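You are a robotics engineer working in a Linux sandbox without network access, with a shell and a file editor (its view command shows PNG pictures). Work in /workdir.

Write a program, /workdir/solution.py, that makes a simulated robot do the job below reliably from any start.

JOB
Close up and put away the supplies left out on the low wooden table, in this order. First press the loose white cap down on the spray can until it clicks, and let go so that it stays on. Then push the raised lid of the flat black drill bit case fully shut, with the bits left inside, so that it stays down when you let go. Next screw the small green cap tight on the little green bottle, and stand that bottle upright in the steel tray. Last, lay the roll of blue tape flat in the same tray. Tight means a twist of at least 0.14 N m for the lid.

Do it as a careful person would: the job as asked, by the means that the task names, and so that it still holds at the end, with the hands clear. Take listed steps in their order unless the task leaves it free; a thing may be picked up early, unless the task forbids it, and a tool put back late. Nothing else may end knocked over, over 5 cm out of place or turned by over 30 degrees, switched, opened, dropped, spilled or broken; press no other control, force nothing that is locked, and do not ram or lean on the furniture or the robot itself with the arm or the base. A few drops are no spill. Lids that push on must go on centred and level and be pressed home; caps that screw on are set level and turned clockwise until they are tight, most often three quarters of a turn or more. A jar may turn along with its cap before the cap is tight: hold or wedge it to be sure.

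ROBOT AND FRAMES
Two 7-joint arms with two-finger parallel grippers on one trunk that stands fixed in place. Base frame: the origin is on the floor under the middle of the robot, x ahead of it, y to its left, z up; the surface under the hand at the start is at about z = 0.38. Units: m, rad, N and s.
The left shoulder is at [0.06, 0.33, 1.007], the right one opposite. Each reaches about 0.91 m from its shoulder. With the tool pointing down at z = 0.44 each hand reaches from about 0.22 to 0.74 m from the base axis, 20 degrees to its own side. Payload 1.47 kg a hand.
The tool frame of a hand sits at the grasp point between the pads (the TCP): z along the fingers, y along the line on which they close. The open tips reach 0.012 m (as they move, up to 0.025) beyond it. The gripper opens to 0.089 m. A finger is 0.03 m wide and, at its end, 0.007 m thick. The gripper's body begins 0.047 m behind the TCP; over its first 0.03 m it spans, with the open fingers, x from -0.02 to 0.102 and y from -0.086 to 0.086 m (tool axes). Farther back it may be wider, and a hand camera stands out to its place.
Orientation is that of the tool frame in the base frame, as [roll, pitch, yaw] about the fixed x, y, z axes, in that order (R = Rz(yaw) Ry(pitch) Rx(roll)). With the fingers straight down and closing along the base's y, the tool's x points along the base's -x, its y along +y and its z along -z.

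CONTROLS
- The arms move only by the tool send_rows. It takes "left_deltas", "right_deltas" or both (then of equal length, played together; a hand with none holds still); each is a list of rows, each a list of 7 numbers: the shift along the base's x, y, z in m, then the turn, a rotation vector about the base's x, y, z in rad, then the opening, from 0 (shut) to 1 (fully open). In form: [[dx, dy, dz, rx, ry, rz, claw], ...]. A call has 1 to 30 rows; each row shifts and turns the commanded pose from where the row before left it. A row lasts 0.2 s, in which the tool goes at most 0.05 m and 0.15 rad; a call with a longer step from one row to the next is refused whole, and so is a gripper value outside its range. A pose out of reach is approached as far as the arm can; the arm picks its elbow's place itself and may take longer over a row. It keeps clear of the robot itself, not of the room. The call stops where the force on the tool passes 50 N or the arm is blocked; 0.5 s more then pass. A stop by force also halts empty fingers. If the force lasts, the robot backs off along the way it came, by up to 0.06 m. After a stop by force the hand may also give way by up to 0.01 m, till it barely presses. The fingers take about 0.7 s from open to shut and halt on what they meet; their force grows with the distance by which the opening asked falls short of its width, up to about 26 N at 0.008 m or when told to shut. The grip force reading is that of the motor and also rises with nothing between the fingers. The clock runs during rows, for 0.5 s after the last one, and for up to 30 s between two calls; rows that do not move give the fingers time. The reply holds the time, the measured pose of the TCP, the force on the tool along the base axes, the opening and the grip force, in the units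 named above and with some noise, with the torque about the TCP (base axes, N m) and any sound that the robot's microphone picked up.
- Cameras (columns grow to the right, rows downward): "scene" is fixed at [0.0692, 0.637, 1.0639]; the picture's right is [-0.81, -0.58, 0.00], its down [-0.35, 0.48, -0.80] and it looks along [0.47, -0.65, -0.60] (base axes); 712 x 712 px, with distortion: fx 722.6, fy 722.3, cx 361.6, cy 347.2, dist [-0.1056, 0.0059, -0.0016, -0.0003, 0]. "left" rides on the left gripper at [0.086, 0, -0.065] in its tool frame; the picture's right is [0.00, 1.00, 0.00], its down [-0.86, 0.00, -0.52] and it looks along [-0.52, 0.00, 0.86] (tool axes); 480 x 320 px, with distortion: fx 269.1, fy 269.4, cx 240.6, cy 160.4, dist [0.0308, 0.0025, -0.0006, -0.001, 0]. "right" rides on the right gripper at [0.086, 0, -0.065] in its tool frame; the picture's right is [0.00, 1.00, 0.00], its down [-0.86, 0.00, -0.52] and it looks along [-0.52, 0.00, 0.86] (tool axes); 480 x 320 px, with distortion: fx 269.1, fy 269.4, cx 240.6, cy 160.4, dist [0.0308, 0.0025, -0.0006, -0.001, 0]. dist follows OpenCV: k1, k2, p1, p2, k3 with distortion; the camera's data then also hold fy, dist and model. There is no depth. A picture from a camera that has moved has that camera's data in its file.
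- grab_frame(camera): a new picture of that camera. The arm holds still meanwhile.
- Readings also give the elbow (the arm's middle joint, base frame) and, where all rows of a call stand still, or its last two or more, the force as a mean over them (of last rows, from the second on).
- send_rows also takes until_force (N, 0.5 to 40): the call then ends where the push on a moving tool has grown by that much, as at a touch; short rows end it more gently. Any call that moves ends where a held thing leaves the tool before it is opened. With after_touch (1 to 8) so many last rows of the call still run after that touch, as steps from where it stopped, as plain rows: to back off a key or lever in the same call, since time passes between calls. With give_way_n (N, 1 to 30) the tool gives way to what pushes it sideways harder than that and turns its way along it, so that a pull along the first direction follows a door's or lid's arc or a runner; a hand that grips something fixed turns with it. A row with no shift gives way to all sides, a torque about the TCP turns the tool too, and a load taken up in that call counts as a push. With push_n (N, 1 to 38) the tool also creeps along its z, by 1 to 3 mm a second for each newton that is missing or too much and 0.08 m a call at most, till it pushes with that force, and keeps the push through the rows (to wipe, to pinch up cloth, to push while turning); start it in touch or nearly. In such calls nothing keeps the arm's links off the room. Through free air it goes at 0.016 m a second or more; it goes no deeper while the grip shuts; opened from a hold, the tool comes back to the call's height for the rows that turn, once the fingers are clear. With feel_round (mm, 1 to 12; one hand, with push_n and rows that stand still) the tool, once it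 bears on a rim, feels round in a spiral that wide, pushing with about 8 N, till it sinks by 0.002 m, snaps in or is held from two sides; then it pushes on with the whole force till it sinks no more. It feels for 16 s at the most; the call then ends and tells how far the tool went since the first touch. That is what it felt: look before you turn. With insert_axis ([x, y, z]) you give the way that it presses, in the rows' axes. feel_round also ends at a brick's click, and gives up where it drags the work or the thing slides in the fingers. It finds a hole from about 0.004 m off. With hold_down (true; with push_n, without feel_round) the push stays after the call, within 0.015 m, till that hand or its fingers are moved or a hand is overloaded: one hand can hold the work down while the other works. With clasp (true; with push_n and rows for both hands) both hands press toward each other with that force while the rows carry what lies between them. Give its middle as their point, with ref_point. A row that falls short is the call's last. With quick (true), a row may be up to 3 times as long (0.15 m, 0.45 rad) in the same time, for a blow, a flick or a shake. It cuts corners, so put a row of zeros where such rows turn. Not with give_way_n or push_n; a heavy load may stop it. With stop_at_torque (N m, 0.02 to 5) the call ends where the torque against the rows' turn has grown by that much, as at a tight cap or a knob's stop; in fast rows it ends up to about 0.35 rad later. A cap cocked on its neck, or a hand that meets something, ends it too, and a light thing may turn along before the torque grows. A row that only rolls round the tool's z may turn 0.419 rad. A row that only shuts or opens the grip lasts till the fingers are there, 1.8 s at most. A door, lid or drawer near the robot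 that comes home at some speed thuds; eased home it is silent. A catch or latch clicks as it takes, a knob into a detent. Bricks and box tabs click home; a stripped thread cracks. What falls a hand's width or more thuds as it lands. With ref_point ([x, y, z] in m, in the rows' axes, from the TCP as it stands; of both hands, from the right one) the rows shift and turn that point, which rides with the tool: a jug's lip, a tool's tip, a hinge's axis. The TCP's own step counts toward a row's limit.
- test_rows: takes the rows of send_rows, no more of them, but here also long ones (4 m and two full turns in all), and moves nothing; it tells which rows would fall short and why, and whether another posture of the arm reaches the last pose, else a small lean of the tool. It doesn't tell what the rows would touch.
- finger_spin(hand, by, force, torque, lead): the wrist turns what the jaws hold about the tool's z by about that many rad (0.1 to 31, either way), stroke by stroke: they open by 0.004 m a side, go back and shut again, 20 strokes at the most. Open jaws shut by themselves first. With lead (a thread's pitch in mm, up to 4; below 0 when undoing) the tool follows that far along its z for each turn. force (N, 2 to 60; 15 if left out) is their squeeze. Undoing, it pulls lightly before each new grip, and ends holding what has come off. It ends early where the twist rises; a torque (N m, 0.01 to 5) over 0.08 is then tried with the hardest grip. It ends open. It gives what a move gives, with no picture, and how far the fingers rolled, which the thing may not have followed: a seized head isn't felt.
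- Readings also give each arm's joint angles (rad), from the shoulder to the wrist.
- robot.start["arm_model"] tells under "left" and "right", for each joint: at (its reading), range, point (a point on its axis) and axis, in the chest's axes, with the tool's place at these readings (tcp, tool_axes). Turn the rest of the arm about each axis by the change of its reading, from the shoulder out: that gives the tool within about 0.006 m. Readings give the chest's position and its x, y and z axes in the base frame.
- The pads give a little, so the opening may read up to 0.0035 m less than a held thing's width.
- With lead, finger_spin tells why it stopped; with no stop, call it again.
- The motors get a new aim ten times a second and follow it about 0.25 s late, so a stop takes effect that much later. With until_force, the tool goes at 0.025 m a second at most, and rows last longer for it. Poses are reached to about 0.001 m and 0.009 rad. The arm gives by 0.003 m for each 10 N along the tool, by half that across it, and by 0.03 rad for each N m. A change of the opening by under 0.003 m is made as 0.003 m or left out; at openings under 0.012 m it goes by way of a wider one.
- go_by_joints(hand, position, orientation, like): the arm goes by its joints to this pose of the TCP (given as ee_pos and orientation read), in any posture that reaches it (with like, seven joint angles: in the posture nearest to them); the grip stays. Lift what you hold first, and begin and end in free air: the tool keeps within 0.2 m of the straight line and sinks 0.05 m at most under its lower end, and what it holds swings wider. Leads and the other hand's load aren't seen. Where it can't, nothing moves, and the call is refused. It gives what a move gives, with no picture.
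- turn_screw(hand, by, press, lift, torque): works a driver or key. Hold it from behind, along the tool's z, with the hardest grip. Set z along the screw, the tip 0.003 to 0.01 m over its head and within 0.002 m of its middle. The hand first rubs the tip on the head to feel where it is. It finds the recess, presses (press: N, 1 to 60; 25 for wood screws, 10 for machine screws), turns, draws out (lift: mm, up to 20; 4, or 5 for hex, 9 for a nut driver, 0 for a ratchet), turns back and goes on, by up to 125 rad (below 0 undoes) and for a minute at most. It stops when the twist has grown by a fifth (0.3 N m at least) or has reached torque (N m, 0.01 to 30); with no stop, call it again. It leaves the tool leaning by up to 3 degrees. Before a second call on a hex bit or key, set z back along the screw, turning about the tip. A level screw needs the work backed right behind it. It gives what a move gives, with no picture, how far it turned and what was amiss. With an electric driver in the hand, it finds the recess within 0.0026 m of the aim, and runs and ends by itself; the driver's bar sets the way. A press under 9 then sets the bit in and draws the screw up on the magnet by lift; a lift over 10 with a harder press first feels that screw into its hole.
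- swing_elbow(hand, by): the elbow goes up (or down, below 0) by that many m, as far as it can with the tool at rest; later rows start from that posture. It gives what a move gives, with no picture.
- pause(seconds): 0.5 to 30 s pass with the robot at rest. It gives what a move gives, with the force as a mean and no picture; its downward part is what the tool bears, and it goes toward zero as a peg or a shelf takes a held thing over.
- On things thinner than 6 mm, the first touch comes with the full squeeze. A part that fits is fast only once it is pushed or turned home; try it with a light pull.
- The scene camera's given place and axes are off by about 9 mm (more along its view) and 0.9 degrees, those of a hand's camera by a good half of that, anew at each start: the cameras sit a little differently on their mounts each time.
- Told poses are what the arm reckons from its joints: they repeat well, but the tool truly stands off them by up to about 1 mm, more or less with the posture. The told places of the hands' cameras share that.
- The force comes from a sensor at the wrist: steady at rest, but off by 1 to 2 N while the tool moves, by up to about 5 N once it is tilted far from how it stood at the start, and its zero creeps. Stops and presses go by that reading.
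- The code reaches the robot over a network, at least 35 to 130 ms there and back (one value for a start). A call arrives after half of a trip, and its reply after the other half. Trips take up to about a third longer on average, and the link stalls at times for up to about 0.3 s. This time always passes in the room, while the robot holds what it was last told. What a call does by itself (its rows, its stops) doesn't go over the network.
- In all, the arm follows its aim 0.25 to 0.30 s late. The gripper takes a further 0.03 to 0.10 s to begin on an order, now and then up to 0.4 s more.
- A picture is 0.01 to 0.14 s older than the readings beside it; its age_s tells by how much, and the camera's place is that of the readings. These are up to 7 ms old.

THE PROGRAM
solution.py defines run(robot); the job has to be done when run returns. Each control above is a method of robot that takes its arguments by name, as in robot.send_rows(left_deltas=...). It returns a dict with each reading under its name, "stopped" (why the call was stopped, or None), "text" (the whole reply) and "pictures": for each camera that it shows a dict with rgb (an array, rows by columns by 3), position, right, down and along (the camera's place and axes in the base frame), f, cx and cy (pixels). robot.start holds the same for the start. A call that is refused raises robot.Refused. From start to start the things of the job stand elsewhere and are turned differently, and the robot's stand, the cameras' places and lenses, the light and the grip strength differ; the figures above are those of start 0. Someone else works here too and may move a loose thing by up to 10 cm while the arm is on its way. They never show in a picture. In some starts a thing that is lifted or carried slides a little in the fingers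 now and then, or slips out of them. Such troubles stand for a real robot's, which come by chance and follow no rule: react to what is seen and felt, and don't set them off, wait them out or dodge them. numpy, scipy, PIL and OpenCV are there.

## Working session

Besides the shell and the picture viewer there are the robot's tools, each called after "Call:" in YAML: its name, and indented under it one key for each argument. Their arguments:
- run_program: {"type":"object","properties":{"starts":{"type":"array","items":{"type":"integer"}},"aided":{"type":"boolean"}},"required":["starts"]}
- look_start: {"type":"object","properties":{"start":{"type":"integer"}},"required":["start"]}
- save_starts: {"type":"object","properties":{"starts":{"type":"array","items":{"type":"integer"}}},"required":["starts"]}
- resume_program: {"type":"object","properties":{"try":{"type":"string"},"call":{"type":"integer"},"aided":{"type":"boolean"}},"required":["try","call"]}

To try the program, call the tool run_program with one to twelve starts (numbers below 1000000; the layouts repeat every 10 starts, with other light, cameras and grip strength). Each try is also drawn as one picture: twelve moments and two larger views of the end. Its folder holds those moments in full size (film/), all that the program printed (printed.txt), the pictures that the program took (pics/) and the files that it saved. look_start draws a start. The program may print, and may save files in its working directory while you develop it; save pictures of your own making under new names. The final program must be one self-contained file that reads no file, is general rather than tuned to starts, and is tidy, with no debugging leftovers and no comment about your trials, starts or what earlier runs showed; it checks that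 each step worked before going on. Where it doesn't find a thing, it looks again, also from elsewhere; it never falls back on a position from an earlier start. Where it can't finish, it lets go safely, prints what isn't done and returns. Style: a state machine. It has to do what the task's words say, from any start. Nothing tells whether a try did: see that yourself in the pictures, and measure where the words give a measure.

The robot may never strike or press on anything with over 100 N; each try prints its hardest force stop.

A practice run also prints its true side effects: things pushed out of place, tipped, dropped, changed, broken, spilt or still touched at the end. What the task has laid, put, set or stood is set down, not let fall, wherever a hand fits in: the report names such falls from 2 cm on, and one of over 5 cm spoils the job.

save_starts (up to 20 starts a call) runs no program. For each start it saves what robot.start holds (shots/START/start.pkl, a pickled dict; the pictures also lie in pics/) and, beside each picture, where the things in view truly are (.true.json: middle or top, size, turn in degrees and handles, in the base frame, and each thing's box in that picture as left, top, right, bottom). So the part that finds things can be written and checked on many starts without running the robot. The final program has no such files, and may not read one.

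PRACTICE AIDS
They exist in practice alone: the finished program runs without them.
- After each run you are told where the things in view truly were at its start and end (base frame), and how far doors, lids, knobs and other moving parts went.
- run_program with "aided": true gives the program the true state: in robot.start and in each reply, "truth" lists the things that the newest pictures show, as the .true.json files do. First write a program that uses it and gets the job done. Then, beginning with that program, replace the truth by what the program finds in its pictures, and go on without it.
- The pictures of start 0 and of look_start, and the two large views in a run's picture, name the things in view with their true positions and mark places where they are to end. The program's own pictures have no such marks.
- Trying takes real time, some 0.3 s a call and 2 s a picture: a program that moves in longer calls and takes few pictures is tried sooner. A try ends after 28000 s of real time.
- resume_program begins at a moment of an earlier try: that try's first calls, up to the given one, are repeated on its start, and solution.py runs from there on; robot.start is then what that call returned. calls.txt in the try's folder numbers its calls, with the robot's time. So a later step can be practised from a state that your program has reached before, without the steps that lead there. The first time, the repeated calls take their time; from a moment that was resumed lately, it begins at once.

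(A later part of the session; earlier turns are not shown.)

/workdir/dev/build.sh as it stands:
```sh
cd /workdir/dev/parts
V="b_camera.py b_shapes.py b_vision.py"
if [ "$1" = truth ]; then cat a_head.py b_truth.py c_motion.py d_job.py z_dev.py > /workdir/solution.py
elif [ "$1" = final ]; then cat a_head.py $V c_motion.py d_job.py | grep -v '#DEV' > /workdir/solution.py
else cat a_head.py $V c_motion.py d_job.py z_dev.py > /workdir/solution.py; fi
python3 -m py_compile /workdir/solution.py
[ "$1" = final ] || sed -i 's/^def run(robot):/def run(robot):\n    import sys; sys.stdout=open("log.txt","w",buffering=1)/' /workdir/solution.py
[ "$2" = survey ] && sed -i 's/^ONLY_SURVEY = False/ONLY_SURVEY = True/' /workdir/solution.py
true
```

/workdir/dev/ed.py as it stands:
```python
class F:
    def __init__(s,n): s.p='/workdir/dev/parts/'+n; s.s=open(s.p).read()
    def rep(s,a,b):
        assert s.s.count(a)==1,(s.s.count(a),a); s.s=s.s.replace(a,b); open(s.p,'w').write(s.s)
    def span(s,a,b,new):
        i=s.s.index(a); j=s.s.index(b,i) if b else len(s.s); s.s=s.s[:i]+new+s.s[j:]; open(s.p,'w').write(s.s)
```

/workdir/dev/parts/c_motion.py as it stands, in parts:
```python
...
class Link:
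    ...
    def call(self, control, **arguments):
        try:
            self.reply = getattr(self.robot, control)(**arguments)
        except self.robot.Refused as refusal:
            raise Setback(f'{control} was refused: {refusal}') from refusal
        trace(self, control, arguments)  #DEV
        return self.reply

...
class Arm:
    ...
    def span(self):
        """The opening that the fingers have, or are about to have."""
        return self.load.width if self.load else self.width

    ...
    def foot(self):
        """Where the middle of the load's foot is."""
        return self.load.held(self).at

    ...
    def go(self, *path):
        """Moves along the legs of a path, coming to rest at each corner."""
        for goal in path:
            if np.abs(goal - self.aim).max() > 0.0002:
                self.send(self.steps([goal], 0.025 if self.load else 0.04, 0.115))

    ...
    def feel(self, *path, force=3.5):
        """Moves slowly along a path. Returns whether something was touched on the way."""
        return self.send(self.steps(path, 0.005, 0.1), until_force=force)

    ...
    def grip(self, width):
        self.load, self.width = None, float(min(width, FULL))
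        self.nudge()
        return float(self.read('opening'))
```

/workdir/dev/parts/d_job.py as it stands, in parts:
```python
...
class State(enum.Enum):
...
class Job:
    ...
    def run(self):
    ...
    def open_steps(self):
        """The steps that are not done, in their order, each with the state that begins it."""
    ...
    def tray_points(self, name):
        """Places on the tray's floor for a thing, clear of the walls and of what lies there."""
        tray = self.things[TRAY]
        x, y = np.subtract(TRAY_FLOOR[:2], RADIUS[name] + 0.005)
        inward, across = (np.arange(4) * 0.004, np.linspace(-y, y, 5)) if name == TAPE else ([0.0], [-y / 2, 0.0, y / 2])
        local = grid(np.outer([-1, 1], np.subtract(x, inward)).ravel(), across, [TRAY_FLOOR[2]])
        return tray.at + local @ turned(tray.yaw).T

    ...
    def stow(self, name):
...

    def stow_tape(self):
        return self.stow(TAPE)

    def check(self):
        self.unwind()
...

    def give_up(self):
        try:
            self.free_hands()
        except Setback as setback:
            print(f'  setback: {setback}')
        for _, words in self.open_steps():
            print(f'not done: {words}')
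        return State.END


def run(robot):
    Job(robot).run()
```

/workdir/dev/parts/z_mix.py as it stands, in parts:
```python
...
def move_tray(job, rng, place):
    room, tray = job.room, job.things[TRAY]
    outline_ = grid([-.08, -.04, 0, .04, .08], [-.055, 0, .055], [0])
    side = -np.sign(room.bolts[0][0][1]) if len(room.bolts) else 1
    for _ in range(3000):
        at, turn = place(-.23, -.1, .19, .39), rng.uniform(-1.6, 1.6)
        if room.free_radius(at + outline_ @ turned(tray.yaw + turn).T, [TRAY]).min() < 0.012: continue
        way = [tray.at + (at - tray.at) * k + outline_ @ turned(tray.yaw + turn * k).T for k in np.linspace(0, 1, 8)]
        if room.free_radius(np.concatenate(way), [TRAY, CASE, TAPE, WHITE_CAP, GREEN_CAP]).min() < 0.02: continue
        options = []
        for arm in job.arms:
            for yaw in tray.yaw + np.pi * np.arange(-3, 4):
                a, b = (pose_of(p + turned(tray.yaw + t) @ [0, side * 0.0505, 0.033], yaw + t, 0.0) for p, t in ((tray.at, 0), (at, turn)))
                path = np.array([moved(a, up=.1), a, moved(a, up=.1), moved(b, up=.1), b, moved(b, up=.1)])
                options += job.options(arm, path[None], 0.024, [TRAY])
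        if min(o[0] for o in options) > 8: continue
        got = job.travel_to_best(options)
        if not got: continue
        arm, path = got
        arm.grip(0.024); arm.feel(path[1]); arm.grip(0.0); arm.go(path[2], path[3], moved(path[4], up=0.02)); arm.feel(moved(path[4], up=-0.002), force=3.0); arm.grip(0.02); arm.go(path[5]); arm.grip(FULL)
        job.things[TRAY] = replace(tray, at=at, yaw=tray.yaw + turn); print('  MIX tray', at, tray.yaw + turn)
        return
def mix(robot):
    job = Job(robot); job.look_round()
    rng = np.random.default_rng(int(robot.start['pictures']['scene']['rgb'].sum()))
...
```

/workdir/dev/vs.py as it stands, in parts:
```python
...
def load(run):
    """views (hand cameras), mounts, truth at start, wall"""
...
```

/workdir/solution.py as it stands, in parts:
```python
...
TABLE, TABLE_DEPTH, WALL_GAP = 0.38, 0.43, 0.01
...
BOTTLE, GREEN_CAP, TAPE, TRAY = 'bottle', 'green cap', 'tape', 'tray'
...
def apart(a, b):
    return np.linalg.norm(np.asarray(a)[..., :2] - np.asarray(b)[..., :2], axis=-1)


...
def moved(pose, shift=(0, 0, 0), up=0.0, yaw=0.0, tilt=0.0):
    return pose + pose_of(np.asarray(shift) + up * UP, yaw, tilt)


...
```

```bash
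cd /workdir/dev; cat mock.py
```

```text
"""kinematic mock for planner tests"""
import numpy as np, pickle, sys, io, contextlib, copy, time, importlib.util, os
from scipy.spatial.transform import Rotation as Rot
sys.path.insert(0,'/workdir/dev')
src=''.join(open('/workdir/dev/parts/'+f).read() for f in('a_head.py','b_truth.py','c_motion.py','d_job.py','z_dev.py')).replace("pickle.dump(self.shots, open('shots.pkl', 'wb'))","pass")
open('/tmp/mocksol.py','w').write(src) if __name__=='__main__' else None
sys.path.insert(0,'/tmp'); import mocksol as S
from ds import load
A=-0.579; n=np.array([np.cos(A),np.sin(A)]); t=np.array([-n[1],n[0]])
LAY=[load(k) for k in range(10)]
LAY=[(T,{s['cam']:s['pose'] for s in Sh if s['tag']=='start'}) for Sh,T in LAY]
SIZE={'spray can':(.033,.179),'wcap':(.033,.051),'empty oil bottle':(.022,.128),'gcap':(.014,.016),'insulating tape':(.031,.019)}
class Refused(Exception): pass
def layout(seed):
    rng=np.random.default_rng(seed); T,poses=copy.deepcopy(LAY[seed%10])
    if seed<10: return T,poses
    piv=np.array(T['drill bit case lid']['pivot'][:2]); wall=0.614+(piv-[0.538,0.06])@n
    def put(nm,s,d): T[nm]['centre'][:2]=list(n*(wall-d)+t*(piv@t+s))
    def ok():
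        r=S.Room(); sg=S.Sight.__new__(S.Sight); sg.room=r; sg.T={}; sg.first=False; sg.rng=np.random.default_rng(0); sg.note(list(T.values())); sg.survey([])
        for nm in (S.CAN,S.WHITE_CAP,S.BOTTLE,S.GREEN_CAP,S.TAPE):
            p=r.things[nm].at
            if r.free_radius(p[None],[nm])[0]<S.RADIUS[nm]+0.015: return False
            if not(0.055<wall-p[:2]@n<0.40 and (p[:2]-piv)@t<0.23): return False
        tr=r.things[S.TRAY]; pts=tr.at+S.grid([-.08,-.04,0,.04,.08],[-.055,0,.055],[0])@S.turned(tr.yaw).T
        return r.free_radius(pts,[S.TRAY]).min()>-0.012 and min(b.distance(pts+[0,0,.01]).min() for b in S.blocks_of(r.things[S.CASE]))>0.01 and 0.1<wall-tr.at[:2]@n<0.40
    T0=copy.deepcopy(T)
    while True:
        T.update(copy.deepcopy(T0))
        if seed%20<10:
            put('spray can',rng.uniform(-.43,-.03),rng.uniform(.06,.21)); put('empty oil bottle',rng.uniform(.03,.23),rng.uniform(.06,.17))
            put('insulating tape',rng.uniform(-.08,.06),rng.uniform(.29,.39)); put('parts tray',rng.uniform(-.23,-.1),rng.uniform(.19,.39)); T['parts tray']['yaw']=rng.uniform(-180,180)
        else:
            nm=rng.choice(list(SIZE)+['parts tray']); a=rng.uniform(0,6.28); T[nm]['centre'][:2]=list(np.array(T[nm]['centre'][:2])+rng.uniform(.04,.1)*np.array([np.cos(a),np.sin(a)]))
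        with contextlib.redirect_stdout(io.StringIO()):
            if ok(): return T,poses
def restand(T,seed):
    rng=np.random.default_rng(seed+77); c=np.array(T['drill bit case']['centre'][:2])
    for _ in range(999):
        new=np.array([rng.choice([.46,.51,.56,.61]),rng.choice(np.arange(-.24,.27,.05))]); d=new-c
        P=np.array([T[k]['centre'][:2] for k in list(SIZE)+['parts tray','drill bit case']])+d
        if .57<.604+(new-[.51,.06])@n and P[:,0].min()>.25 and np.minimum(*(np.linalg.norm(P-[.06,y],axis=1) for y in(.33,-.33))).max()<.71: break
    else: d=np.zeros(2)
    for v in T.values():
        for k in('centre','pivot'):
            if v.get(k): v[k]=[*(np.array(v[k][:2])+d),v[k][2]]
    wall=.604+(c+d-[.51,.06])@n; st={}
    for h,lo,hi in(('left',[-.18,.13],[.13,.28]),('right',[-.17,-.29],[.04,-.17])):
        while True:
            p=c+d+rng.uniform(lo,hi)
            if wall-p@n>.07 and np.linalg.norm(p-S.SHOULDER[h][:2])<.7: break
        st[h]=np.array([*p,rng.uniform(.69,.8)])
    return d,st
class Mock:
    Refused=Refused
    def __init__(s,seed):
        s.T,poses=layout(seed); s.cmd={h:[np.array(poses[h][0]),poses[h][1]] for h in('left','right')}; s.open={h:.0888 for h in s.cmd}; s.held={h:None for h in s.cmd}; s.t=0; s.calls=0
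        s.model=pickle.load(open(f'/workdir/shots/{seed%10}/start.pkl','rb'))['arm_model']; s.chain={h:S.Chain(h,s.model[h],[0,0,1.007]) for h in s.cmd}; s.q={h:s.chain[h].rest.copy() for h in s.cmd}; s.cmd={h:[s.chain[h].tcp,np.diag([-1,1,-1.])] for h in s.cmd}
        s.cap0=LAY[seed%10][0]['gcap']['centre']; s.scoot=(9,0); s.armgap=9
        s.d=np.zeros(2)
        if seed>=1000:
            s.d,st=restand(s.T,seed); s.cap0=np.array(s.cap0[:2])+s.d
            for h,c in s.chain.items():
                for p in np.linspace(s.cmd[h][0],st[h],40).tolist()+[st[h]]*5: s.q[h]=s.q[h]+c.step(s.q[h],np.array([*p,0,0]))
                s.cmd[h][0]=st[h]
        s.thread=0; s.twist=0; s.F={h:0 for h in s.cmd}; s.pen={h:0 for h in s.cmd}; s.snapped=False
        s.start=s.reply(); s.start['truth']=s.truth(); s.start['pictures']={}; s.start['arm_model']=s.model; s.start['chest position']=[0,0,1.007]
    def truth(s): return copy.deepcopy(list(s.T.values()))
    def reply(s,text='',stopped=None):
        r=dict(text=text,stopped=stopped,time=round(s.t,1))
        for h,(p,R) in s.cmd.items():
            r.update({h+'_ee_pos':(p+[0,0,s.pen[h]]).round(4).tolist(),h+'_orientation':Rot.from_matrix(R).as_euler('xyz').round(3).tolist(),h+'_contact_force':[0,0,s.pen[h]*1700],h+'_torque':[0,0,s.twist],h+'_opening':s.open[h],h+'_joint angles':s.q[h].round(3).tolist()})
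        return r
    def grab_frame(s,camera): return dict(pictures={camera:None},truth=s.truth())
    def go_by_joints(s,hand,position,orientation,like):
        c=s.chain[hand]; P=np.array([c.forward(q)[0] for q in np.linspace(s.q[hand],like,15)]); line=np.linspace(P[0],P[-1],40)
        dev=np.linalg.norm(P[:,None]-line,axis=-1).min(1).max(); sink=min(P[0,2],P[-1,2])-P[:,2].min(); print('  BYJ %.3f %.3f'%(dev,sink))
        assert np.linalg.norm(P[-1]-position)<.003 and np.abs(c.forward(np.array(like))[1]-Rot.from_euler('xyz',orientation).as_matrix()).max()<.01
        if dev>0.19 or sink>0.045: print('  setback (note) joints dev %.3f sink %.3f'%(dev,sink))
        s.q[hand]=np.array(like); s.cmd[hand]=[np.array(position),Rot.from_euler('xyz',orientation).as_matrix()]; s.t+=2; return s.reply()
    def test_rows(s,**k): return dict(text='ok')
    def foot(s,nm): return np.array([*s.T[nm]['centre'][:2],s.T[nm]['foot_top_z'][0]])
    def setfoot(s,nm,f):
        H=SIZE[nm][1]; s.T[nm]['centre']=[f[0],f[1],f[2]+H/2]; s.T[nm]['foot_top_z']=[f[2],f[2]+H]
    def support(s,nm,f):
        if nm=='wcap' and S.apart(f,s.foot('spray can'))<.01: return .527
        if nm=='gcap' and S.apart(f,s.foot('empty oil bottle'))<.01: return .498
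        return .384 if S.apart(f,s.T['parts tray']['centre'])<.06 else .38
    def send_rows(s,until_force=None,stop_at_torque=None,push_n=None,feel_round=None,**k):
        (key,rows),=k.items(); h=key[:-7]; s.calls+=1; s.t+=.5; text=''
        for r in rows:
            assert np.linalg.norm(r[:3])<=.05 and np.linalg.norm(r[3:6])<=.15 and 0<=r[6]<=1,r
            s.t+=.2; p,R=s.cmd[h]; p=p+r[:3]; R=Rot.from_rotvec(r[3:6]).as_matrix()@R; s.cmd[h]=[p,R]; w=r[6]*.0888
            c=s.chain[h]
            for fr in (.25,.33,.5,1,1):
                x,Q,P,A=c.forward(s.q[h]); e=np.append(p-x,.3*Rot.from_matrix(R@Q.T).as_rotvec())*fr; J=np.hstack([np.cross(A,x-P),.3*A])
                s.q[h]=s.q[h]+J@np.linalg.solve(J.T@J+1e-4*np.eye(6),e)
            if h=='left':
                cap=s.cap0; L=c.links(s.q[h]); g=S.Block(np.array([cap[0]-.22,cap[1]+.31+.3,.41]),(.13,.3,.41)).distance(L).min()-.052
                if g<s.scoot[0]: s.scoot=(g,s.t)
            if s.held['right'] and s.held['right'][0]=='empty oil bottle' and h=='left':
                s.armgap=min(s.armgap,S.link_gap(c.links(s.q[h]),s.chain['right'].links(s.q['right'])))
            if c.margins(s.q[h]).min()<0 and s.t>12: print('  LIMIT setback',h,s.q[h]); s.q[h]=np.clip(s.q[h],*c.limits)
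            if s.held[h] and w>s.open[h]: s.held[h]=None; s.twist=0
            if not s.held[h]:
                s.open[h]=w
                if w==0:
                    for nm,(rad,H) in SIZE.items():
                        f=s.foot(nm); tip=p+.018*R[:,2]
                        if S.apart(tip,f)<.012 and f[2]<tip[2]<f[2]+H:
                            s.held[h]=(nm,(f-p)@R); s.open[h]=.022 if nm=='empty oil bottle' and tip[2]-f[2]>.1 else 2*rad
                            if nm=='empty oil bottle' and tip[2]-f[2]>.1 and s.thread>0: s.open[h]=.028
                            if nm=='empty oil bottle' or nm=='gcap' and s.thread>0 and s.held['right']: 
                                if s.thread>0 and h=='left' and s.held['right']: continue
                            if nm=='gcap' and s.thread>0 and (h=='right' or not s.held['right']): s.held[h]=('empty oil bottle',(s.foot('empty oil bottle')-p)@R)
                    if s.held['right'] and h=='left' and S.apart(p,s.foot('gcap'))<.005 and s.foot('gcap')[2]>.49: s.held[h]=('gcap',(s.foot('gcap')-p)@R); s.open[h]=.028
            pen=0
            if s.held[h]:
                nm,off=s.held[h]; f=p+R@off; z=s.support(nm,f); pen=max(0,z-f[2]); f[2]+=pen
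                if nm=='gcap' and z>.49 and f[2]<.5 and r[5]<-.02:
                    s.thread-=r[5]; s.twist=max(0,(s.thread-4.1)*.4); pen=0
                    if stop_at_torque and s.twist>stop_at_torque: return s.reply('stopped','torque')
                if nm=='empty oil bottle' and s.thread>0: s.setfoot('gcap',f+[0,0,.116])
                s.setfoot(nm,f)
                if nm=='wcap' and z>.5 and pen>.007 and not s.snapped: s.snapped=True; text='heard: snap'
            elif w==0 and S.apart(p,s.T['drill bit case']['centre'])<.065:
                low=p[2]+.0243*R[2,2]-.015*abs(R[2,0]); pen=max(0,.4055-low)
                if pen: s.T['drill bit case lid']['now']=0
            s.pen[h]=pen
            if pen and until_force: s.cmd[h][0]=p+[0,0,pen]; s.pen[h]=0; return s.reply('stopped',"row's line")
        return s.reply(text)
_rec=S.Job.recover
def rec(self):
    if self.setbacks>1: raise Refused('too many')
    return _rec(self)
S.Job.recover=rec
def one(seed):
    o=io.StringIO(); t0=time.process_time()
    with contextlib.redirect_stdout(o):
        m=Mock(seed)
        try: S.run(m)
        except BaseException:
            import traceback; print(traceback.format_exc())
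    txt=o.getvalue(); open(f'/tmp/mock{seed}.txt','w').write(txt)
    L=txt.split('\n'); costs=[]
    return f"{seed} case={(100*np.array(m.T['drill bit case']['centre'][:2])).round().astype(int).tolist()} {'DONE' if 'job is done' in txt else 'FAIL'} t={m.t:.0f} scoot={1000*m.scoot[0]:.0f}@{m.scoot[1]:.0f} arms={1000*m.armgap:.0f} calls={m.calls} cpu={time.process_time()-t0:.0f} {' '.join(costs)} "+' | '.join(l.strip() for l in L if 'setback' in l)[:200]+(txt[-500:] if 'Traceback' in txt else '')
if __name__=='__main__':
    from multiprocessing import Pool
    with Pool(2) as p:
        for r in p.imap(one,range(int(sys.argv[1]),int(sys.argv[2]))): print(r,flush=True)
```

```bash
cd /workdir/dev; python3 - <<'E'
from ed import F
f=F('c_motion.py')
f.rep("""        except self.robot.Refused as refusal:
            print('      test refused', refusal)  #DEV
""","""        except self.robot.Refused:
            print('      test refused')  #DEV
""")
f=F('d_job.py')
f.rep("""    def stow_tape(self):
        return self.stow(TAPE)
""","""    def stow_tape(self):
        room_left = (apart(self.tray_points(TAPE), self.things[BOTTLE].at) > 0.06).any()
        return self.stow(TAPE) if room_left else State.STOW_BOTTLE
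""")
f.span("    def give_up(self):","def run(robot):",'''    def let_down_here(self):
        """Lowers what is still in a hand straight down till something bears it, and lets go."""
        for arm in self.arms:
            if arm.load and arm.feel(moved(arm.aim, up=TABLE - 0.01 - arm.foot[2]), force=3.0):
                arm.grip(arm.load.release)
                arm.go(moved(arm.aim, up=0.08))

    def give_up(self):
        for letting_go in (self.free_hands, self.let_down_here):
            try:
                letting_go()
            except Setback as setback:
                print(f'  setback: {setback}')
        for _, words in self.open_steps():
            print(f'not done: {words}')
        return State.END


''')
f=F('z_mix.py')
f.rep("    for _ in range(3000):\n","    bolts, room.bolts = room.bolts, []\n    for _ in range(3000):\n")
f.rep("print('  MIX tray', at, tray.yaw + turn)\n        return\n","print('  MIX tray', at, tray.yaw + turn)\n        break\n    room.bolts = bolts\n")
E
sh build.sh vision; cat parts/z_mix.py >> ../solution.py; cat sum.sh
```

```text
for d in /workdir/runs/$1_start*; do echo "== $(basename $d)"; grep -n "setback\|not done\|MOVED\|is done\|unseen\|leant\|FALLEN\|height off" $d/log.txt | cut -c1-220; done
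```

Call:
run_program:
  starts: [143,144,145,146]
  aided: true

```text
start 143: the program ran to its end; ended at 613 s after 453 calls; force stops 0; side effects: spray paint was pushed out of place; bolt dish was pushed out of place; picture: runs/046_start143/film.png
truly, at the start (base frame, m): spray can middle [0.337, -0.251, 0.469], turned 43.0 degrees; drill bit case lid middle [0.545, 0.11, 0.428], turned to 100.0 degrees (shut 0.0, open 120.0); empty oil bottle middle [0.709, 0.258, 0.444], turned 143.0 degrees; bolt dish top [0.417, -0.084, 0.384], turned -74.0 degrees; insulating tape middle [0.43, 0.22, 0.389], turned -90.0 degrees; box bolt middle [0.459, -0.082, 0.39], turned -109.0 degrees; box bolt middle [0.445, -0.034, 0.39], turned -109.0 degrees; parts tray middle [0.417, -0.084, 0.392], turned -74.0 degrees; lid middle [0.57, 0.35, 0.388], turned -90.0 degrees; job sheet middle [0.556, 0.236, 0.381], its own corners [[0.511, 0.314, 0.38], [0.466, 0.219, 0.381], [0.6, 0.157, 0.38], [0.645, 0.252, 0.38]], 100% lying open; lid middle [0.28, -0.07, 0.406], turned -90.0 degrees; drill bit middle [0.496, 0.12, 0.387], turned -90.0 degrees; drill bit middle [0.51, 0.115, 0.387], turned -90.0 degrees; drill bit middle [0.524, 0.11, 0.387], turned -90.0 degrees; drill bit case middle [0.51, 0.11, 0.39], turned -90.0 degrees
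truly, at the end (base frame, m): spray can middle [0.592, -0.023, 0.469], turned 57.0 degrees; drill bit case lid middle [0.511, 0.109, 0.403], turned to -0.0 degrees (shut 0.0, open 120.0); empty oil bottle middle [0.393, 0.027, 0.448], turned 142.0 degrees; bolt dish top [0.434, 0.005, 0.384], turned -40.0 degrees; insulating tape middle [0.459, -0.017, 0.393], turned -97.0 degrees; seat lock hook middle [0.35, 0.74, 0.724], slid to -0.0 (shut 0.0, open 0.012); lid middle [0.592, -0.023, 0.553], turned -47.0 degrees; lid middle [0.393, 0.027, 0.508], turned -120.0 degrees
truly, parts that move: drill bit case lid turns from 0 (shut) to 120 (open) degrees: 100 at the start, -0 to 100 on the way, -0 at the end; seat lock hook slides from 0 (shut) to 12 (open) mm: -0 at the start, -0 to -0 on the way, -0 at the end

start 144: the program ran to its end; ended at 625 s after 462 calls; force stops 0; side effects: none; picture: runs/046_start144/film.png
truly, at the start (base frame, m): spray can middle [0.568, -0.135, 0.469], turned -37.0 degrees; drill bit case lid middle [0.545, 0.06, 0.428], turned to 100.0 degrees (shut 0.0, open 120.0); empty oil bottle middle [0.656, 0.106, 0.444], turned -82.0 degrees; bolt dish top [0.346, 0.022, 0.384], turned -79.0 degrees; insulating tape middle [0.43, 0.17, 0.389], turned -90.0 degrees; drill bit middle [0.524, 0.06, 0.387], turned -90.0 degrees; drill bit case middle [0.51, 0.06, 0.39], turned -90.0 degrees; drill bit middle [0.51, 0.065, 0.387], turned -90.0 degrees; box bolt middle [0.388, 0.021, 0.39], turned -114.0 degrees; drill bit middle [0.496, 0.07, 0.387], turned -90.0 degrees; box bolt middle [0.379, 0.07, 0.39], turned -114.0 degrees; lid middle [0.28, -0.12, 0.406], turned -90.0 degrees; job sheet middle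 [0.556, 0.186, 0.381], its own corners [[0.511, 0.264, 0.38], [0.466, 0.169, 0.381], [0.6, 0.107, 0.38], [0.645, 0.202, 0.38]], 100% lying open; lid middle [0.57, 0.3, 0.388], turned -90.0 degrees; parts tray middle [0.346, 0.022, 0.392], turned -79.0 degrees
truly, at the end (base frame, m): spray can middle [0.459, -0.212, 0.469], turned -37.0 degrees; drill bit case lid middle [0.509, 0.059, 0.403], turned to -0.0 degrees (shut 0.0, open 120.0); empty oil bottle middle [0.364, 0.082, 0.448], turned -90.0 degrees; bolt dish top [0.378, 0.04, 0.384], turned -83.0 degrees; insulating tape middle [0.38, 0.007, 0.393], turned 64.0 degrees; lid middle [0.459, -0.212, 0.553], turned 12.0 degrees; lid middle [0.364, 0.082, 0.508], turned -124.0 degrees
truly, parts that move: drill bit case lid turns from 0 (shut) to 120 (open) degrees: 100 at the start, -0 to 100 on the way, -0 at the end

start 145: the program ran to its end; ended at 605 s after 461 calls; force stops 0; side effects: bolt dish was pushed out of place; picture: runs/046_start145/film.png
truly, at the start (base frame, m): spray can middle [0.597, -0.023, 0.469], turned -78.0 degrees; drill bit case lid middle [0.545, 0.06, 0.428], turned to 100.0 degrees (shut 0.0, open 120.0); empty oil bottle middle [0.656, 0.16, 0.444], turned 107.0 degrees; bolt dish top [0.356, 0.036, 0.384], turned 92.0 degrees; insulating tape middle [0.43, 0.17, 0.389], turned -90.0 degrees; lid middle [0.57, 0.3, 0.388], turned -90.0 degrees; job sheet middle [0.556, 0.185, 0.381], its own corners [[0.511, 0.264, 0.38], [0.466, 0.169, 0.381], [0.601, 0.107, 0.38], [0.645, 0.202, 0.38]], 100% lying open; lid middle [0.28, -0.12, 0.406], turned -90.0 degrees; drill bit middle [0.496, 0.07, 0.387], turned -90.0 degrees; drill bit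 middle [0.51, 0.065, 0.387], turned -90.0 degrees; box bolt middle [0.317, -0.006, 0.39], turned 57.0 degrees; seat lock hook middle [0.35, 0.69, 0.724], slid to -0.0 (shut 0.0, open 0.012); drill bit middle [0.524, 0.06, 0.387], turned -90.0 degrees; parts tray middle [0.356, 0.036, 0.392], turned 92.0 degrees; drill bit case middle [0.51, 0.06, 0.39], turned -90.0 degrees; box bolt middle [0.314, 0.044, 0.39], turned 57.0 degrees
truly, at the end (base frame, m): spray can middle [0.587, -0.07, 0.469], turned -78.0 degrees; drill bit case lid middle [0.511, 0.059, 0.403], turned to -0.0 degrees (shut 0.0, open 120.0); empty oil bottle middle [0.308, 0.029, 0.448], turned 82.0 degrees; bolt dish top [0.33, 0.069, 0.384], turned 50.0 degrees; insulating tape middle [0.35, 0.093, 0.393], turned -125.0 degrees; seat lock hook middle [0.35, 0.69, 0.724], slid to -0.0 (shut 0.0, open 0.012); lid middle [0.587, -0.07, 0.553], turned 13.0 degrees; lid middle [0.308, 0.029, 0.508], turned -149.0 degrees
truly, parts that move: drill bit case lid turns from 0 (shut) to 120 (open) degrees: 100 at the start, -0 to 100 on the way, -0 at the end; seat lock hook slides from 0 (shut) to 12 (open) mm: -0 at the start, -0 to -0 on the way, -0 at the end

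start 146: the program ran to its end; ended at 1319 s after 2304 calls; force stops 0; side effects: none; picture: runs/046_start146/film.png
truly, at the start (base frame, m): spray can middle [0.498, -0.139, 0.469], turned 89.0 degrees; drill bit case lid middle [0.545, 0.01, 0.428], turned to 100.0 degrees (shut 0.0, open 120.0); empty oil bottle middle [0.685, 0.08, 0.444], turned 95.0 degrees; bolt dish top [0.29, -0.02, 0.384], turned -91.0 degrees; insulating tape middle [0.419, 0.006, 0.389], turned -74.0 degrees; drill bit case middle [0.51, 0.01, 0.39], turned -90.0 degrees; drill bit middle [0.524, 0.01, 0.387], turned -90.0 degrees; drill bit middle [0.51, 0.015, 0.387], turned -90.0 degrees; lid middle [0.28, -0.17, 0.406], turned -90.0 degrees; drill bit middle [0.496, 0.02, 0.387], turned -90.0 degrees; lid middle [0.57, 0.25, 0.388], turned -90.0 degrees; box bolt middle [0.331, -0.03, 0.39], turned -126.0 degrees; job sheet middle [0.556, 0.135, 0.381], its own corners [[0.511, 0.214, 0.38], [0.466, 0.119, 0.381], [0.6, 0.057, 0.38], [0.645, 0.152, 0.38]], 100% lying open; box bolt middle [0.332, 0.02, 0.39], turned -126.0 degrees
truly, at the end (base frame, m): spray can middle [0.591, -0.122, 0.469], turned 132.0 degrees; drill bit case lid middle [0.509, 0.009, 0.403], turned to -0.0 degrees (shut 0.0, open 120.0); empty oil bottle middle [0.281, 0.024, 0.448], turned 103.0 degrees; bolt dish top [0.29, -0.02, 0.384], turned -91.0 degrees; insulating tape middle [0.289, -0.055, 0.393], turned -92.0 degrees; seat lock hook middle [0.35, 0.64, 0.724], slid to -0.0 (shut 0.0, open 0.012); lid middle [0.591, -0.122, 0.553], turned 4.0 degrees; lid middle [0.281, 0.024, 0.508], turned -141.0 degrees; fuel cap middle [0.35, 0.788, 0.714], turned -90.0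 degrees
truly, parts that move: drill bit case lid turns from 0 (shut) to 120 (open) degrees: 100 at the start, -0 to 100 on the way, -0 at the end; seat lock hook slides from 0 (shut) to 12 (open) mm: -0 at the start, -0 to -0 on the way, -0 at the end
```

```bash
cd /workdir/dev; for d in /workdir/runs/046_start*; do echo == $d; grep -n "MIX\|setback\|not done\|MOVED\|is done\|unseen" $d/log.txt | cut -c1-160 | head -12; done
```

```text
== /workdir/runs/046_start143
84:  setback (note) unwind place for the spray can
108:  MIX spray can [ 0.5906 -0.0196  0.38  ]
144:  MIX bottle [0.618  0.1536 0.38  ]
160:  MIX tray [0.4348 0.0061 0.38  ] 2.4386718126814126
182:  MIX failed tape the tape slipped from the fingers
193:MIXED
639:the job is done
== /workdir/runs/046_start144
64:  setback (note) unwind spray can
104:  MIX spray can [ 0.4592 -0.212   0.38  ]
140:  MIX bottle [0.6058 0.101  0.38  ]
156:  MIX tray [0.3792 0.0392 0.38  ] 1.6955080280600923
194:  MIX tape [0.3789 0.1752 0.38  ]
201:MIXED
651:the job is done
== /workdir/runs/046_start145
93:  MIX spray can [ 0.5874 -0.0692  0.38  ]
129:  MIX bottle [0.6098 0.0635 0.38  ]
145:  MIX tray [0.3294 0.07   0.38  ] 0.8668164938595171
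182:  MIX tape [0.3976 0.189  0.38  ]
189:MIXED
579:    MOVED tape [0.398  0.1868 0.38  ] [0.4183 0.1645 0.38  ]
674:the job is done
== /workdir/runs/046_start146
91:  MIX spray can [ 0.5928 -0.1238  0.38  ]
124:  MIX bottle [0.5962 0.0325 0.38  ]
3107:  MIX tape [0.3966 0.133  0.38  ]
3114:MIXED
3525:the job is done
```

```bash
cd /workdir/dev; python3 - <<'E'
from ed import F
f=F('z_mix.py')
f.rep("        if not got: continue\n","        if not got:\n            tries += 1\n            if tries > 3: break\n            continue\n")
f.rep("    bolts, room.bolts = room.bolts, []\n","    bolts, room.bolts, tries = room.bolts, [], 0\n")
f.rep("for _ in range(3000):","for _ in range(800):")
E
sh build.sh vision; cat parts/z_mix.py >> ../solution.py
```

```text
(no output)
```

Call:
run_program:
  starts: [167,168,169,170,171,172,173,174,175,177]
  aided: true

```text
start 167: the program ran to its end; ended at 843 s after 568 calls; force stops 0; side effects: box bolt was pushed out of place; picture: runs/047_start167/film.png
truly, at the start (base frame, m): spray can middle [0.46, -0.164, 0.469], turned -158.0 degrees; drill bit case lid middle [0.545, 0.11, 0.428], turned to 100.0 degrees (shut 0.0, open 120.0); empty oil bottle middle [0.726, 0.166, 0.444], turned -2.0 degrees; bolt dish top [0.374, 0.085, 0.384], turned 81.0 degrees; insulating tape middle [0.43, 0.22, 0.389], turned -90.0 degrees; lid middle [0.57, 0.35, 0.388], turned -90.0 degrees; lid middle [0.28, -0.07, 0.406], turned -90.0 degrees; job sheet middle [0.556, 0.235, 0.381], its own corners [[0.511, 0.314, 0.38], [0.466, 0.219, 0.381], [0.601, 0.157, 0.38], [0.645, 0.252, 0.38]], 100% lying open; box bolt middle [0.327, 0.051, 0.39], turned 46.0 degrees; drill bit middle [0.496, 0.12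, 0.387], turned -90.0 degrees; parts tray middle [0.374, 0.085, 0.392], turned 81.0 degrees; drill bit middle [0.51, 0.115, 0.387], turned -90.0 degrees; drill bit middle [0.524, 0.11, 0.387], turned -90.0 degrees; drill bit case middle [0.51, 0.11, 0.39], turned -90.0 degrees; box bolt middle [0.335, 0.101, 0.39], turned 46.0 degrees
truly, at the end (base frame, m): spray can middle [0.514, -0.133, 0.469], turned 150.0 degrees; drill bit case lid middle [0.511, 0.109, 0.405], turned to 3.4 degrees (shut 0.0, open 120.0); empty oil bottle middle [0.425, 0.033, 0.448], turned -107.0 degrees; bolt dish top [0.42, 0.077, 0.384], turned 83.0 degrees; insulating tape middle [0.423, 0.103, 0.393], turned -63.0 degrees; lid middle [0.514, -0.133, 0.553], turned -40.0 degrees; lid middle [0.425, 0.033, 0.508], turned -39.0 degrees
truly, parts that move: drill bit case lid turns from 0 (shut) to 120 (open) degrees: 100 at the start, 1.8 to 100.1 on the way, 3.4 at the end

start 168: the program ran to its end; ended at 774 s after 522 calls; force stops 0; side effects: bolt dish was pushed out of place; spray paint was pushed out of place; picture: runs/047_start168/film.png
truly, at the start (base frame, m): spray can middle [0.598, -0.285, 0.469], turned -28.0 degrees; drill bit case lid middle [0.545, -0.19, 0.428], turned to 100.0 degrees (shut 0.0, open 120.0); empty oil bottle middle [0.726, -0.116, 0.444], turned 1.0 degrees; bolt dish top [0.361, -0.234, 0.384], turned 147.0 degrees; insulating tape middle [0.395, -0.079, 0.389], turned -22.0 degrees; box bolt middle [0.372, -0.291, 0.39], turned 112.0 degrees; lid middle [0.28, -0.37, 0.406], turned -90.0 degrees; box bolt middle [0.331, -0.263, 0.39], turned 112.0 degrees; lid middle [0.57, 0.05, 0.388], turned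 -90.0 degrees; parts tray middle [0.361, -0.234, 0.392], turned 147.0 degrees; job sheet middle [0.556, -0.065, 0.381], its own corners [[0.511, 0.014, 0.38], [0.466, -0.081, 0.381], [0.6, -0.143, 0.38], [0.645, -0.048, 0.38]], 100% lying open; drill bit case middle [0.51, -0.19, 0.39], turned -90.0 degrees; drill bit middle [0.496, -0.18, 0.387], turned -90.0 degrees; drill bit middle [0.51, -0.185, 0.387], turned -90.0 degrees; drill bit middle [0.524, -0.19, 0.387], turned -90.0 degrees
truly, at the end (base frame, m): spray can middle [0.478, -0.416, 0.469], turned -28.0 degrees; drill bit case lid middle [0.512, -0.19, 0.403], turned to -0.0 degrees (shut 0.0, open 120.0); empty oil bottle middle [0.413, -0.304, 0.448], turned 7.0 degrees; bolt dish top [0.369, -0.295, 0.384], turned 157.0 degrees; insulating tape middle [0.342, -0.28, 0.393], turned -46.0 degrees; lid middle [0.478, -0.416, 0.553], turned -31.0 degrees; lid middle [0.413, -0.304, 0.508], turned -133.0 degrees; box bolt middle [0.39, -0.349, 0.39], turned 124.0 degrees; box bolt middle [0.344, -0.33, 0.39], turned 122.0 degrees; parts tray middle [0.369, -0.295, 0.392], turned 157.0 degrees
truly, parts that move: drill bit case lid turns from 0 (shut) to 120 (open) degrees: 100 at the start, -0 to 100 on the way, -0 at the end

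start 169: the program ran to its end; ended at 598 s after 450 calls; force stops 0; side effects: spray paint was pushed out of place; bolt dish was pushed out of place; picture: runs/047_start169/film.png
truly, at the start (base frame, m): spray can middle [0.502, -0.241, 0.469], turned 53.0 degrees; drill bit case lid middle [0.545, 0.01, 0.428], turned to 100.0 degrees (shut 0.0, open 120.0); empty oil bottle middle [0.665, 0.084, 0.444], turned -69.0 degrees; bolt dish top [0.299, -0.017, 0.384], turned -21.0 degrees; insulating tape middle [0.43, 0.12, 0.389], turned -90.0 degrees; lid middle [0.28, -0.17, 0.406], turned -90.0 degrees; lid middle [0.57, 0.25, 0.388], turned -90.0 degrees; drill bit case middle [0.51, 0.01, 0.39], turned -90.0 degrees; drill bit middle [0.524, 0.01, 0.387], turned -90.0 degrees; job sheet middle [0.556, 0.135, 0.381], its own corners [[0.511, 0.214, 0.38], [0.466, 0.119, 0.381], [0.6, 0.057, 0.38], [0.645, 0.152, 0.38]], 100% lying open; drill bit middle [0.51, 0.015, 0.387], turned -90.0 degrees; drill bit middle [0.496, 0.02, 0.387], turned -90.0 degrees; parts tray middle [0.299, -0.017, 0.392], turned -21.0 degrees
truly, at the end (base frame, m): spray can middle [0.312, -0.35, 0.469], turned -15.0 degrees; drill bit case lid middle [0.511, 0.008, 0.403], turned to -0.0 degrees (shut 0.0, open 120.0); empty oil bottle middle [0.287, 0.061, 0.448], turned -104.0 degrees; bolt dish top [0.316, 0.028, 0.384], turned -61.0 degrees; insulating tape middle [0.331, 0.0, 0.393], turned -72.0 degrees; lid middle [0.312, -0.35, 0.553], turned -90.0 degrees; lid middle [0.287, 0.061, 0.508], turned -155.0 degrees
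truly, parts that move: drill bit case lid turns from 0 (shut) to 120 (open) degrees: 100 at the start, -0 to 100 on the way, -0 at the end

start 170: the program ran to its end; ended at 585 s after 445 calls; force stops 0; side effects: bolt dish was pushed out of place; spray paint was pushed out of place; picture: runs/047_start170/film.png
truly, at the start (base frame, m): spray can middle [0.383, -0.396, 0.469], turned 67.0 degrees; drill bit case lid middle [0.545, 0.01, 0.428], turned to 100.0 degrees (shut 0.0, open 120.0); empty oil bottle middle [0.7, 0.169, 0.444], turned -156.0 degrees; bolt dish top [0.311, 0.009, 0.384], turned -5.0 degrees; insulating tape middle [0.409, 0.137, 0.389], turned -175.0 degrees; lid middle [0.28, -0.17, 0.406], turned -90.0 degrees; drill bit case middle [0.51, 0.01, 0.39], turned -90.0 degrees; parts tray middle [0.311, 0.009, 0.392], turned -5.0 degrees; drill bit middle [0.524, 0.01, 0.387], turned -90.0 degrees; drill bit middle [0.51, 0.015, 0.387], turned -90.0 degrees; lid middle [0.57, 0.25, 0.388], turned -90.0 degrees; drill bit middle [0.496, 0.02, 0.387], turned -90.0 degrees; job sheet middle [0.556, 0.135, 0.381], its own corners [[0.511, 0.214, 0.38], [0.466, 0.119, 0.381], [0.6, 0.057, 0.38], [0.645, 0.152, 0.38]], 100% lying open; box bolt middle [0.324, 0.049, 0.39], turned -40.0 degrees; box bolt middle [0.274, 0.051, 0.39], turned 31.0 degrees
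truly, at the end (base frame, m): spray can middle [0.495, -0.177, 0.469], turned 67.0 degrees; drill bit case lid middle [0.51, 0.008, 0.403], turned to -0.0 degrees (shut 0.0, open 120.0); empty oil bottle middle [0.272, -0.064, 0.448], turned -137.0 degrees; bolt dish top [0.294, -0.024, 0.384], turned 50.0 degrees; insulating tape middle [0.312, 0.001, 0.393], turned 13.0 degrees; lid middle [0.495, -0.177, 0.553], turned -65.0 degrees; lid middle [0.272, -0.064, 0.508], turned -146.0 degrees
truly, parts that move: drill bit case lid turns from 0 (shut) to 120 (open) degrees: 100 at the start, -0 to 100 on the way, -0 at the end

start 171: the program ran to its end; ended at 765 s after 523 calls; force stops 0; side effects: bolt dish was pushed out of place; picture: runs/047_start171/film.png
truly, at the start (base frame, m): spray can middle [0.518, -0.203, 0.469], turned -45.0 degrees; drill bit case lid middle [0.545, 0.01, 0.428], turned to 100.0 degrees (shut 0.0, open 120.0); empty oil bottle middle [0.678, -0.028, 0.444], turned 129.0 degrees; bolt dish top [0.311, -0.003, 0.384], turned 83.0 degrees; insulating tape middle [0.43, 0.12, 0.389], turned -90.0 degrees; lid middle [0.57, 0.25, 0.388], turned -90.0 degrees; job sheet middle [0.556, 0.135, 0.381], its own corners [[0.511, 0.214, 0.38], [0.466, 0.119, 0.381], [0.6, 0.057, 0.38], [0.645, 0.152, 0.38]], 100% lying open; drill bit middle [0.524, 0.01, 0.387], turned -90.0 degrees; drill bit middle [0.51, 0.015, 0.387], turned -90.0 degrees; drill bit middle [0.496, 0.02, 0.387], turned -90.0 degrees; drill bit case middle [0.51, 0.01, 0.39], turned -90.0 degrees
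truly, at the end (base frame, m): spray can middle [0.375, -0.234, 0.469], turned -53.0 degrees; drill bit case lid middle [0.511, 0.008, 0.403], turned to -0.0 degrees (shut 0.0, open 120.0); empty oil bottle middle [0.343, -0.086, 0.448], turned 143.0 degrees; bolt dish top [0.388, -0.076, 0.384], turned -1.0 degrees; insulating tape middle [0.422, -0.077, 0.393], turned 111.0 degrees; lid middle [0.375, -0.234, 0.553], turned -89.0 degrees; lid middle [0.343, -0.086, 0.508], turned -145.0 degrees
truly, parts that move: drill bit case lid turns from 0 (shut) to 120 (open) degrees: 100 at the start, -0 to 100 on the way, -0 at the end

start 172: the program ran to its end; ended at 611 s after 449 calls; force stops 0; side effects: spray paint was pushed out of place; bolt dish was pushed out of place; picture: runs/047_start172/film.png
truly, at the start (base frame, m): spray can middle [0.37, -0.26, 0.469], turned -153.0 degrees; drill bit case lid middle [0.595, 0.06, 0.428], turned to 100.0 degrees (shut 0.0, open 120.0); empty oil bottle middle [0.72, 0.187, 0.444], turned -28.0 degrees; bolt dish top [0.405, 0.012, 0.384], turned -177.0 degrees; insulating tape middle [0.432, 0.17, 0.389], turned 88.0 degrees; lid middle [0.33, -0.12, 0.406], turned -90.0 degrees; lid middle [0.62, 0.3, 0.388], turned -90.0 degrees; job sheet middle [0.606, 0.185, 0.381], its own corners [[0.561, 0.264, 0.38], [0.516, 0.169, 0.381], [0.651, 0.107, 0.38], [0.695, 0.202, 0.38]], 100% lying open; box bolt middle [0.447, -0.027, 0.39], turned 147.0 degrees; box bolt middle [0.397, -0.03, 0.39], turned 148.0 degrees; drill bit middle [0.546, 0.07, 0.387], turned -90.0 degrees; drill bit middle [0.56, 0.065, 0.387], turned -90.0 degrees; parts tray middle [0.405, 0.012, 0.392], turned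 -177.0 degrees; drill bit middle [0.574, 0.06, 0.387], turned -90.0 degrees; drill bit case middle [0.56, 0.06, 0.39], turned -90.0 degrees
truly, at the end (base frame, m): spray can middle [0.488, -0.105, 0.469], turned -153.0 degrees; drill bit case lid middle [0.559, 0.059, 0.403], turned to -0.0 degrees (shut 0.0, open 120.0); empty oil bottle middle [0.429, 0.063, 0.448], turned 4.0 degrees; bolt dish top [0.4, 0.029, 0.384], turned -143.0 degrees; insulating tape middle [0.372, 0.008, 0.393], turned 105.0 degrees; lid middle [0.488, -0.105, 0.553], turned -107.0 degrees; lid middle [0.429, 0.063, 0.508], turned -134.0 degrees
truly, parts that move: drill bit case lid turns from 0 (shut) to 120 (open) degrees: 100 at the start, -0 to 100 on the way, -0 at the end

start 173: the program ran to its end; ended at 647 s after 463 calls; force stops 0; side effects: spray paint was pushed out of place; bolt dish was pushed out of place; picture: runs/047_start173/film.png
truly, at the start (base frame, m): spray can middle [0.337, -0.251, 0.469], turned 43.0 degrees; drill bit case lid middle [0.545, 0.11, 0.428], turned to 100.0 degrees (shut 0.0, open 120.0); empty oil bottle middle [0.709, 0.258, 0.444], turned 143.0 degrees; bolt dish top [0.417, -0.084, 0.384], turned -74.0 degrees; insulating tape middle [0.43, 0.22, 0.389], turned -90.0 degrees; box bolt middle [0.459, -0.082, 0.39], turned -109.0 degrees; box bolt middle [0.445, -0.034, 0.39], turned -109.0 degrees; parts tray middle [0.417, -0.084, 0.392], turned -74.0 degrees; drill bit middle [0.496, 0.12, 0.387], turned -90.0 degrees; drill bit middle [0.51, 0.115, 0.387], turned -90.0 degrees; drill bit case middle [0.51, 0.11, 0.39], turned -90.0 degrees; drill bit middle [0.524, 0.11, 0.387], turned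 -90.0 degrees; job sheet middle [0.556, 0.236, 0.381], its own corners [[0.511, 0.314, 0.38], [0.466, 0.219, 0.381], [0.6, 0.157, 0.38], [0.645, 0.252, 0.38]], 100% lying open; lid middle [0.28, -0.07, 0.406], turned -90.0 degrees; lid middle [0.57, 0.35, 0.388], turned -90.0 degrees
truly, at the end (base frame, m): spray can middle [0.562, -0.082, 0.469], turned 86.0 degrees; drill bit case lid middle [0.511, 0.108, 0.403], turned to -0.0 degrees (shut 0.0, open 120.0); empty oil bottle middle [0.327, 0.147, 0.448], turned 118.0 degrees; bolt dish top [0.342, 0.105, 0.384], turned -81.0 degrees; insulating tape middle [0.349, 0.07, 0.393], turned 135.0 degrees; lid middle [0.562, -0.082, 0.553], turned 33.0 degrees; seat lock hook middle [0.35, 0.74, 0.724], slid to -0.0 (shut 0.0, open 0.012); lid middle [0.327, 0.147, 0.508], turned -131.0 degrees
truly, parts that move: drill bit case lid turns from 0 (shut) to 120 (open) degrees: 100 at the start, -0 to 100 on the way, -0 at the end; seat lock hook slides from 0 (shut) to 12 (open) mm: -0 at the start, -0 to -0 on the way, -0 at the end

start 174: the program ran to its end; ended at 619 s after 452 calls; force stops 0; side effects: bolt dish was pushed out of place; spray paint was pushed out of place; picture: runs/047_start174/film.png
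truly, at the start (base frame, m): spray can middle [0.568, -0.135, 0.469], turned -37.0 degrees; drill bit case lid middle [0.545, 0.06, 0.428], turned to 100.0 degrees (shut 0.0, open 120.0); empty oil bottle middle [0.656, 0.106, 0.444], turned -82.0 degrees; bolt dish top [0.346, 0.022, 0.384], turned -79.0 degrees; insulating tape middle [0.43, 0.17, 0.389], turned -90.0 degrees; lid middle [0.57, 0.3, 0.388], turned -90.0 degrees; job sheet middle [0.556, 0.185, 0.381], its own corners [[0.511, 0.264, 0.38], [0.466, 0.169, 0.381], [0.601, 0.107, 0.38], [0.645, 0.202, 0.38]], 100% lying open; drill bit middle [0.496, 0.07, 0.387], turned -90.0 degrees; lid middle [0.28, -0.12, 0.406], turned -90.0 degrees; drill bit middle [0.51, 0.065, 0.387], turned -90.0 degrees; box bolt middle [0.388, 0.021, 0.39], turned -114.0 degrees; drill bit middle [0.524, 0.06, 0.387], turned -90.0 degrees; drill bit case middle [0.51, 0.06, 0.39], turned -90.0 degrees; parts tray middle [0.346, 0.022, 0.392], turned -79.0 degrees; box bolt middle [0.379, 0.07, 0.39], turned -114.0 degrees
truly, at the end (base frame, m): spray can middle [0.361, -0.245, 0.469], turned -55.0 degrees; drill bit case lid middle [0.512, 0.058, 0.403], turned to -0.0 degrees (shut 0.0, open 120.0); empty oil bottle middle [0.368, -0.112, 0.448], turned -154.0 degrees; bolt dish top [0.411, -0.099, 0.384], turned 4.0 degrees; insulating tape middle [0.446, -0.095, 0.393], turned 135.0 degrees; lid middle [0.361, -0.245, 0.553], turned -81.0 degrees; lid middle [0.368, -0.112, 0.508], turned 170.0 degrees; parts tray middle [0.411, -0.099, 0.392], turned 4.0 degrees; box bolt middle [0.368, -0.06, 0.39], turned -32.0 degrees; box bolt middle [0.417, -0.057, 0.39], turned -36.0 degrees
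truly, parts that move: drill bit case lid turns from 0 (shut) to 120 (open) degrees: 100 at the start, -0 to 100 on the way, -0 at the end

start 175: the program ran to its end; ended at 614 s after 451 calls; force stops 0; side effects: spray paint was pushed out of place; picture: runs/047_start175/film.png
truly, at the start (base frame, m): spray can middle [0.597, -0.023, 0.469], turned -78.0 degrees; drill bit case lid middle [0.545, 0.06, 0.428], turned to 100.0 degrees (shut 0.0, open 120.0); empty oil bottle middle [0.656, 0.16, 0.444], turned 107.0 degrees; bolt dish top [0.356, 0.036, 0.384], turned 92.0 degrees; insulating tape middle [0.43, 0.17, 0.389], turned -90.0 degrees; lid middle [0.28, -0.12, 0.406], turned -90.0 degrees; box bolt middle [0.317, -0.006, 0.39], turned 57.0 degrees; box bolt middle [0.314, 0.044, 0.39], turned 57.0 degrees; parts tray middle [0.356, 0.036, 0.392], turned 92.0 degrees; drill bit case middle [0.51, 0.06, 0.39], turned -90.0 degrees; drill bit middle [0.496, 0.07, 0.387], turned -90.0 degrees; drill bit middle [0.524, 0.06, 0.387], turned -90.0 degrees; drill bit middle [0.51, 0.065, 0.387], turned -90.0 degrees
truly, at the end (base frame, m): spray can middle [0.439, -0.126, 0.469], turned -78.0 degrees; drill bit case lid middle [0.511, 0.058, 0.403], turned to -0.0 degrees (shut 0.0, open 120.0); empty oil bottle middle [0.36, -0.032, 0.448], turned 63.0 degrees; bolt dish top [0.352, 0.011, 0.384], turned 87.0 degrees; insulating tape middle [0.353, 0.043, 0.393], turned -64.0 degrees; lid middle [0.439, -0.126, 0.553], turned -91.0 degrees; seat lock hook middle [0.35, 0.69, 0.724], slid to -0.0 (shut 0.0, open 0.012); lid middle [0.36, -0.032, 0.508], turned -180.0 degrees
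truly, parts that move: drill bit case lid turns from 0 (shut) to 120 (open) degrees: 100 at the start, -0 to 100 on the way, -0 at the end; seat lock hook slides from 0 (shut) to 12 (open) mm: -0 at the start, -0 to -0 on the way, -0 at the end

start 177: the program ran to its end; ended at 657 s after 455 calls; force stops 0; side effects: spray paint was pushed out of place; bolt dish was pushed out of place; picture: runs/047_start177/film.png
truly, at the start (base frame, m): spray can middle [0.46, -0.164, 0.469], turned -158.0 degrees; drill bit case lid middle [0.545, 0.11, 0.428], turned to 100.0 degrees (shut 0.0, open 120.0); empty oil bottle middle [0.726, 0.166, 0.444], turned -2.0 degrees; bolt dish top [0.374, 0.085, 0.384], turned 81.0 degrees; insulating tape middle [0.43, 0.22, 0.389], turned -90.0 degrees; lid middle [0.28, -0.07, 0.406], turned -90.0 degrees; lid middle [0.57, 0.35, 0.388], turned -90.0 degrees; job sheet middle [0.556, 0.235, 0.381], its own corners [[0.511, 0.314, 0.38], [0.466, 0.219, 0.381], [0.601, 0.157, 0.38], [0.645, 0.252, 0.38]], 100% lying open; seat lock hook middle [0.35, 0.74, 0.724], slid to -0.0 (shut 0.0, open 0.012); box bolt middle [0.327, 0.051, 0.39], turned 46.0 degrees; parts tray middle [0.374, 0.085, 0.392], turned 81.0 degrees; drill bit middle [0.496, 0.12, 0.387], turned -90.0 degrees; drill bit case middle [0.51, 0.11, 0.39], turned -90.0 degrees; drill bit middle [0.524, 0.11, 0.387], turned -90.0 degrees; box bolt middle [0.335, 0.101, 0.39], turned 46.0 degrees; drill bit middle [0.51, 0.115, 0.387], turned -90.0 degrees
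truly, at the end (base frame, m): spray can middle [0.589, -0.034, 0.469], turned 176.0 degrees; drill bit case lid middle [0.511, 0.109, 0.403], turned to -0.0 degrees (shut 0.0, open 120.0); empty oil bottle middle [0.386, 0.037, 0.448], turned -97.0 degrees; bolt dish top [0.346, 0.055, 0.384], turned 144.0 degrees; insulating tape middle [0.316, 0.075, 0.393], turned -91.0 degrees; seat lock hook middle [0.35, 0.74, 0.724], slid to -0.0 (shut 0.0, open 0.012); lid middle [0.589, -0.034, 0.553], turned 39.0 degrees; lid middle [0.386, 0.037, 0.508], turned -29.0 degrees; box bolt middle [0.354, -0.002, 0.39], turned 108.0 degrees
truly, parts that move: drill bit case lid turns from 0 (shut) to 120 (open) degrees: 100 at the start, -0 to 100 on the way, -0 at the end; seat lock hook slides from 0 (shut) to 12 (open) mm: -0 at the start, -0 to -0 on the way, -0 at the end
```

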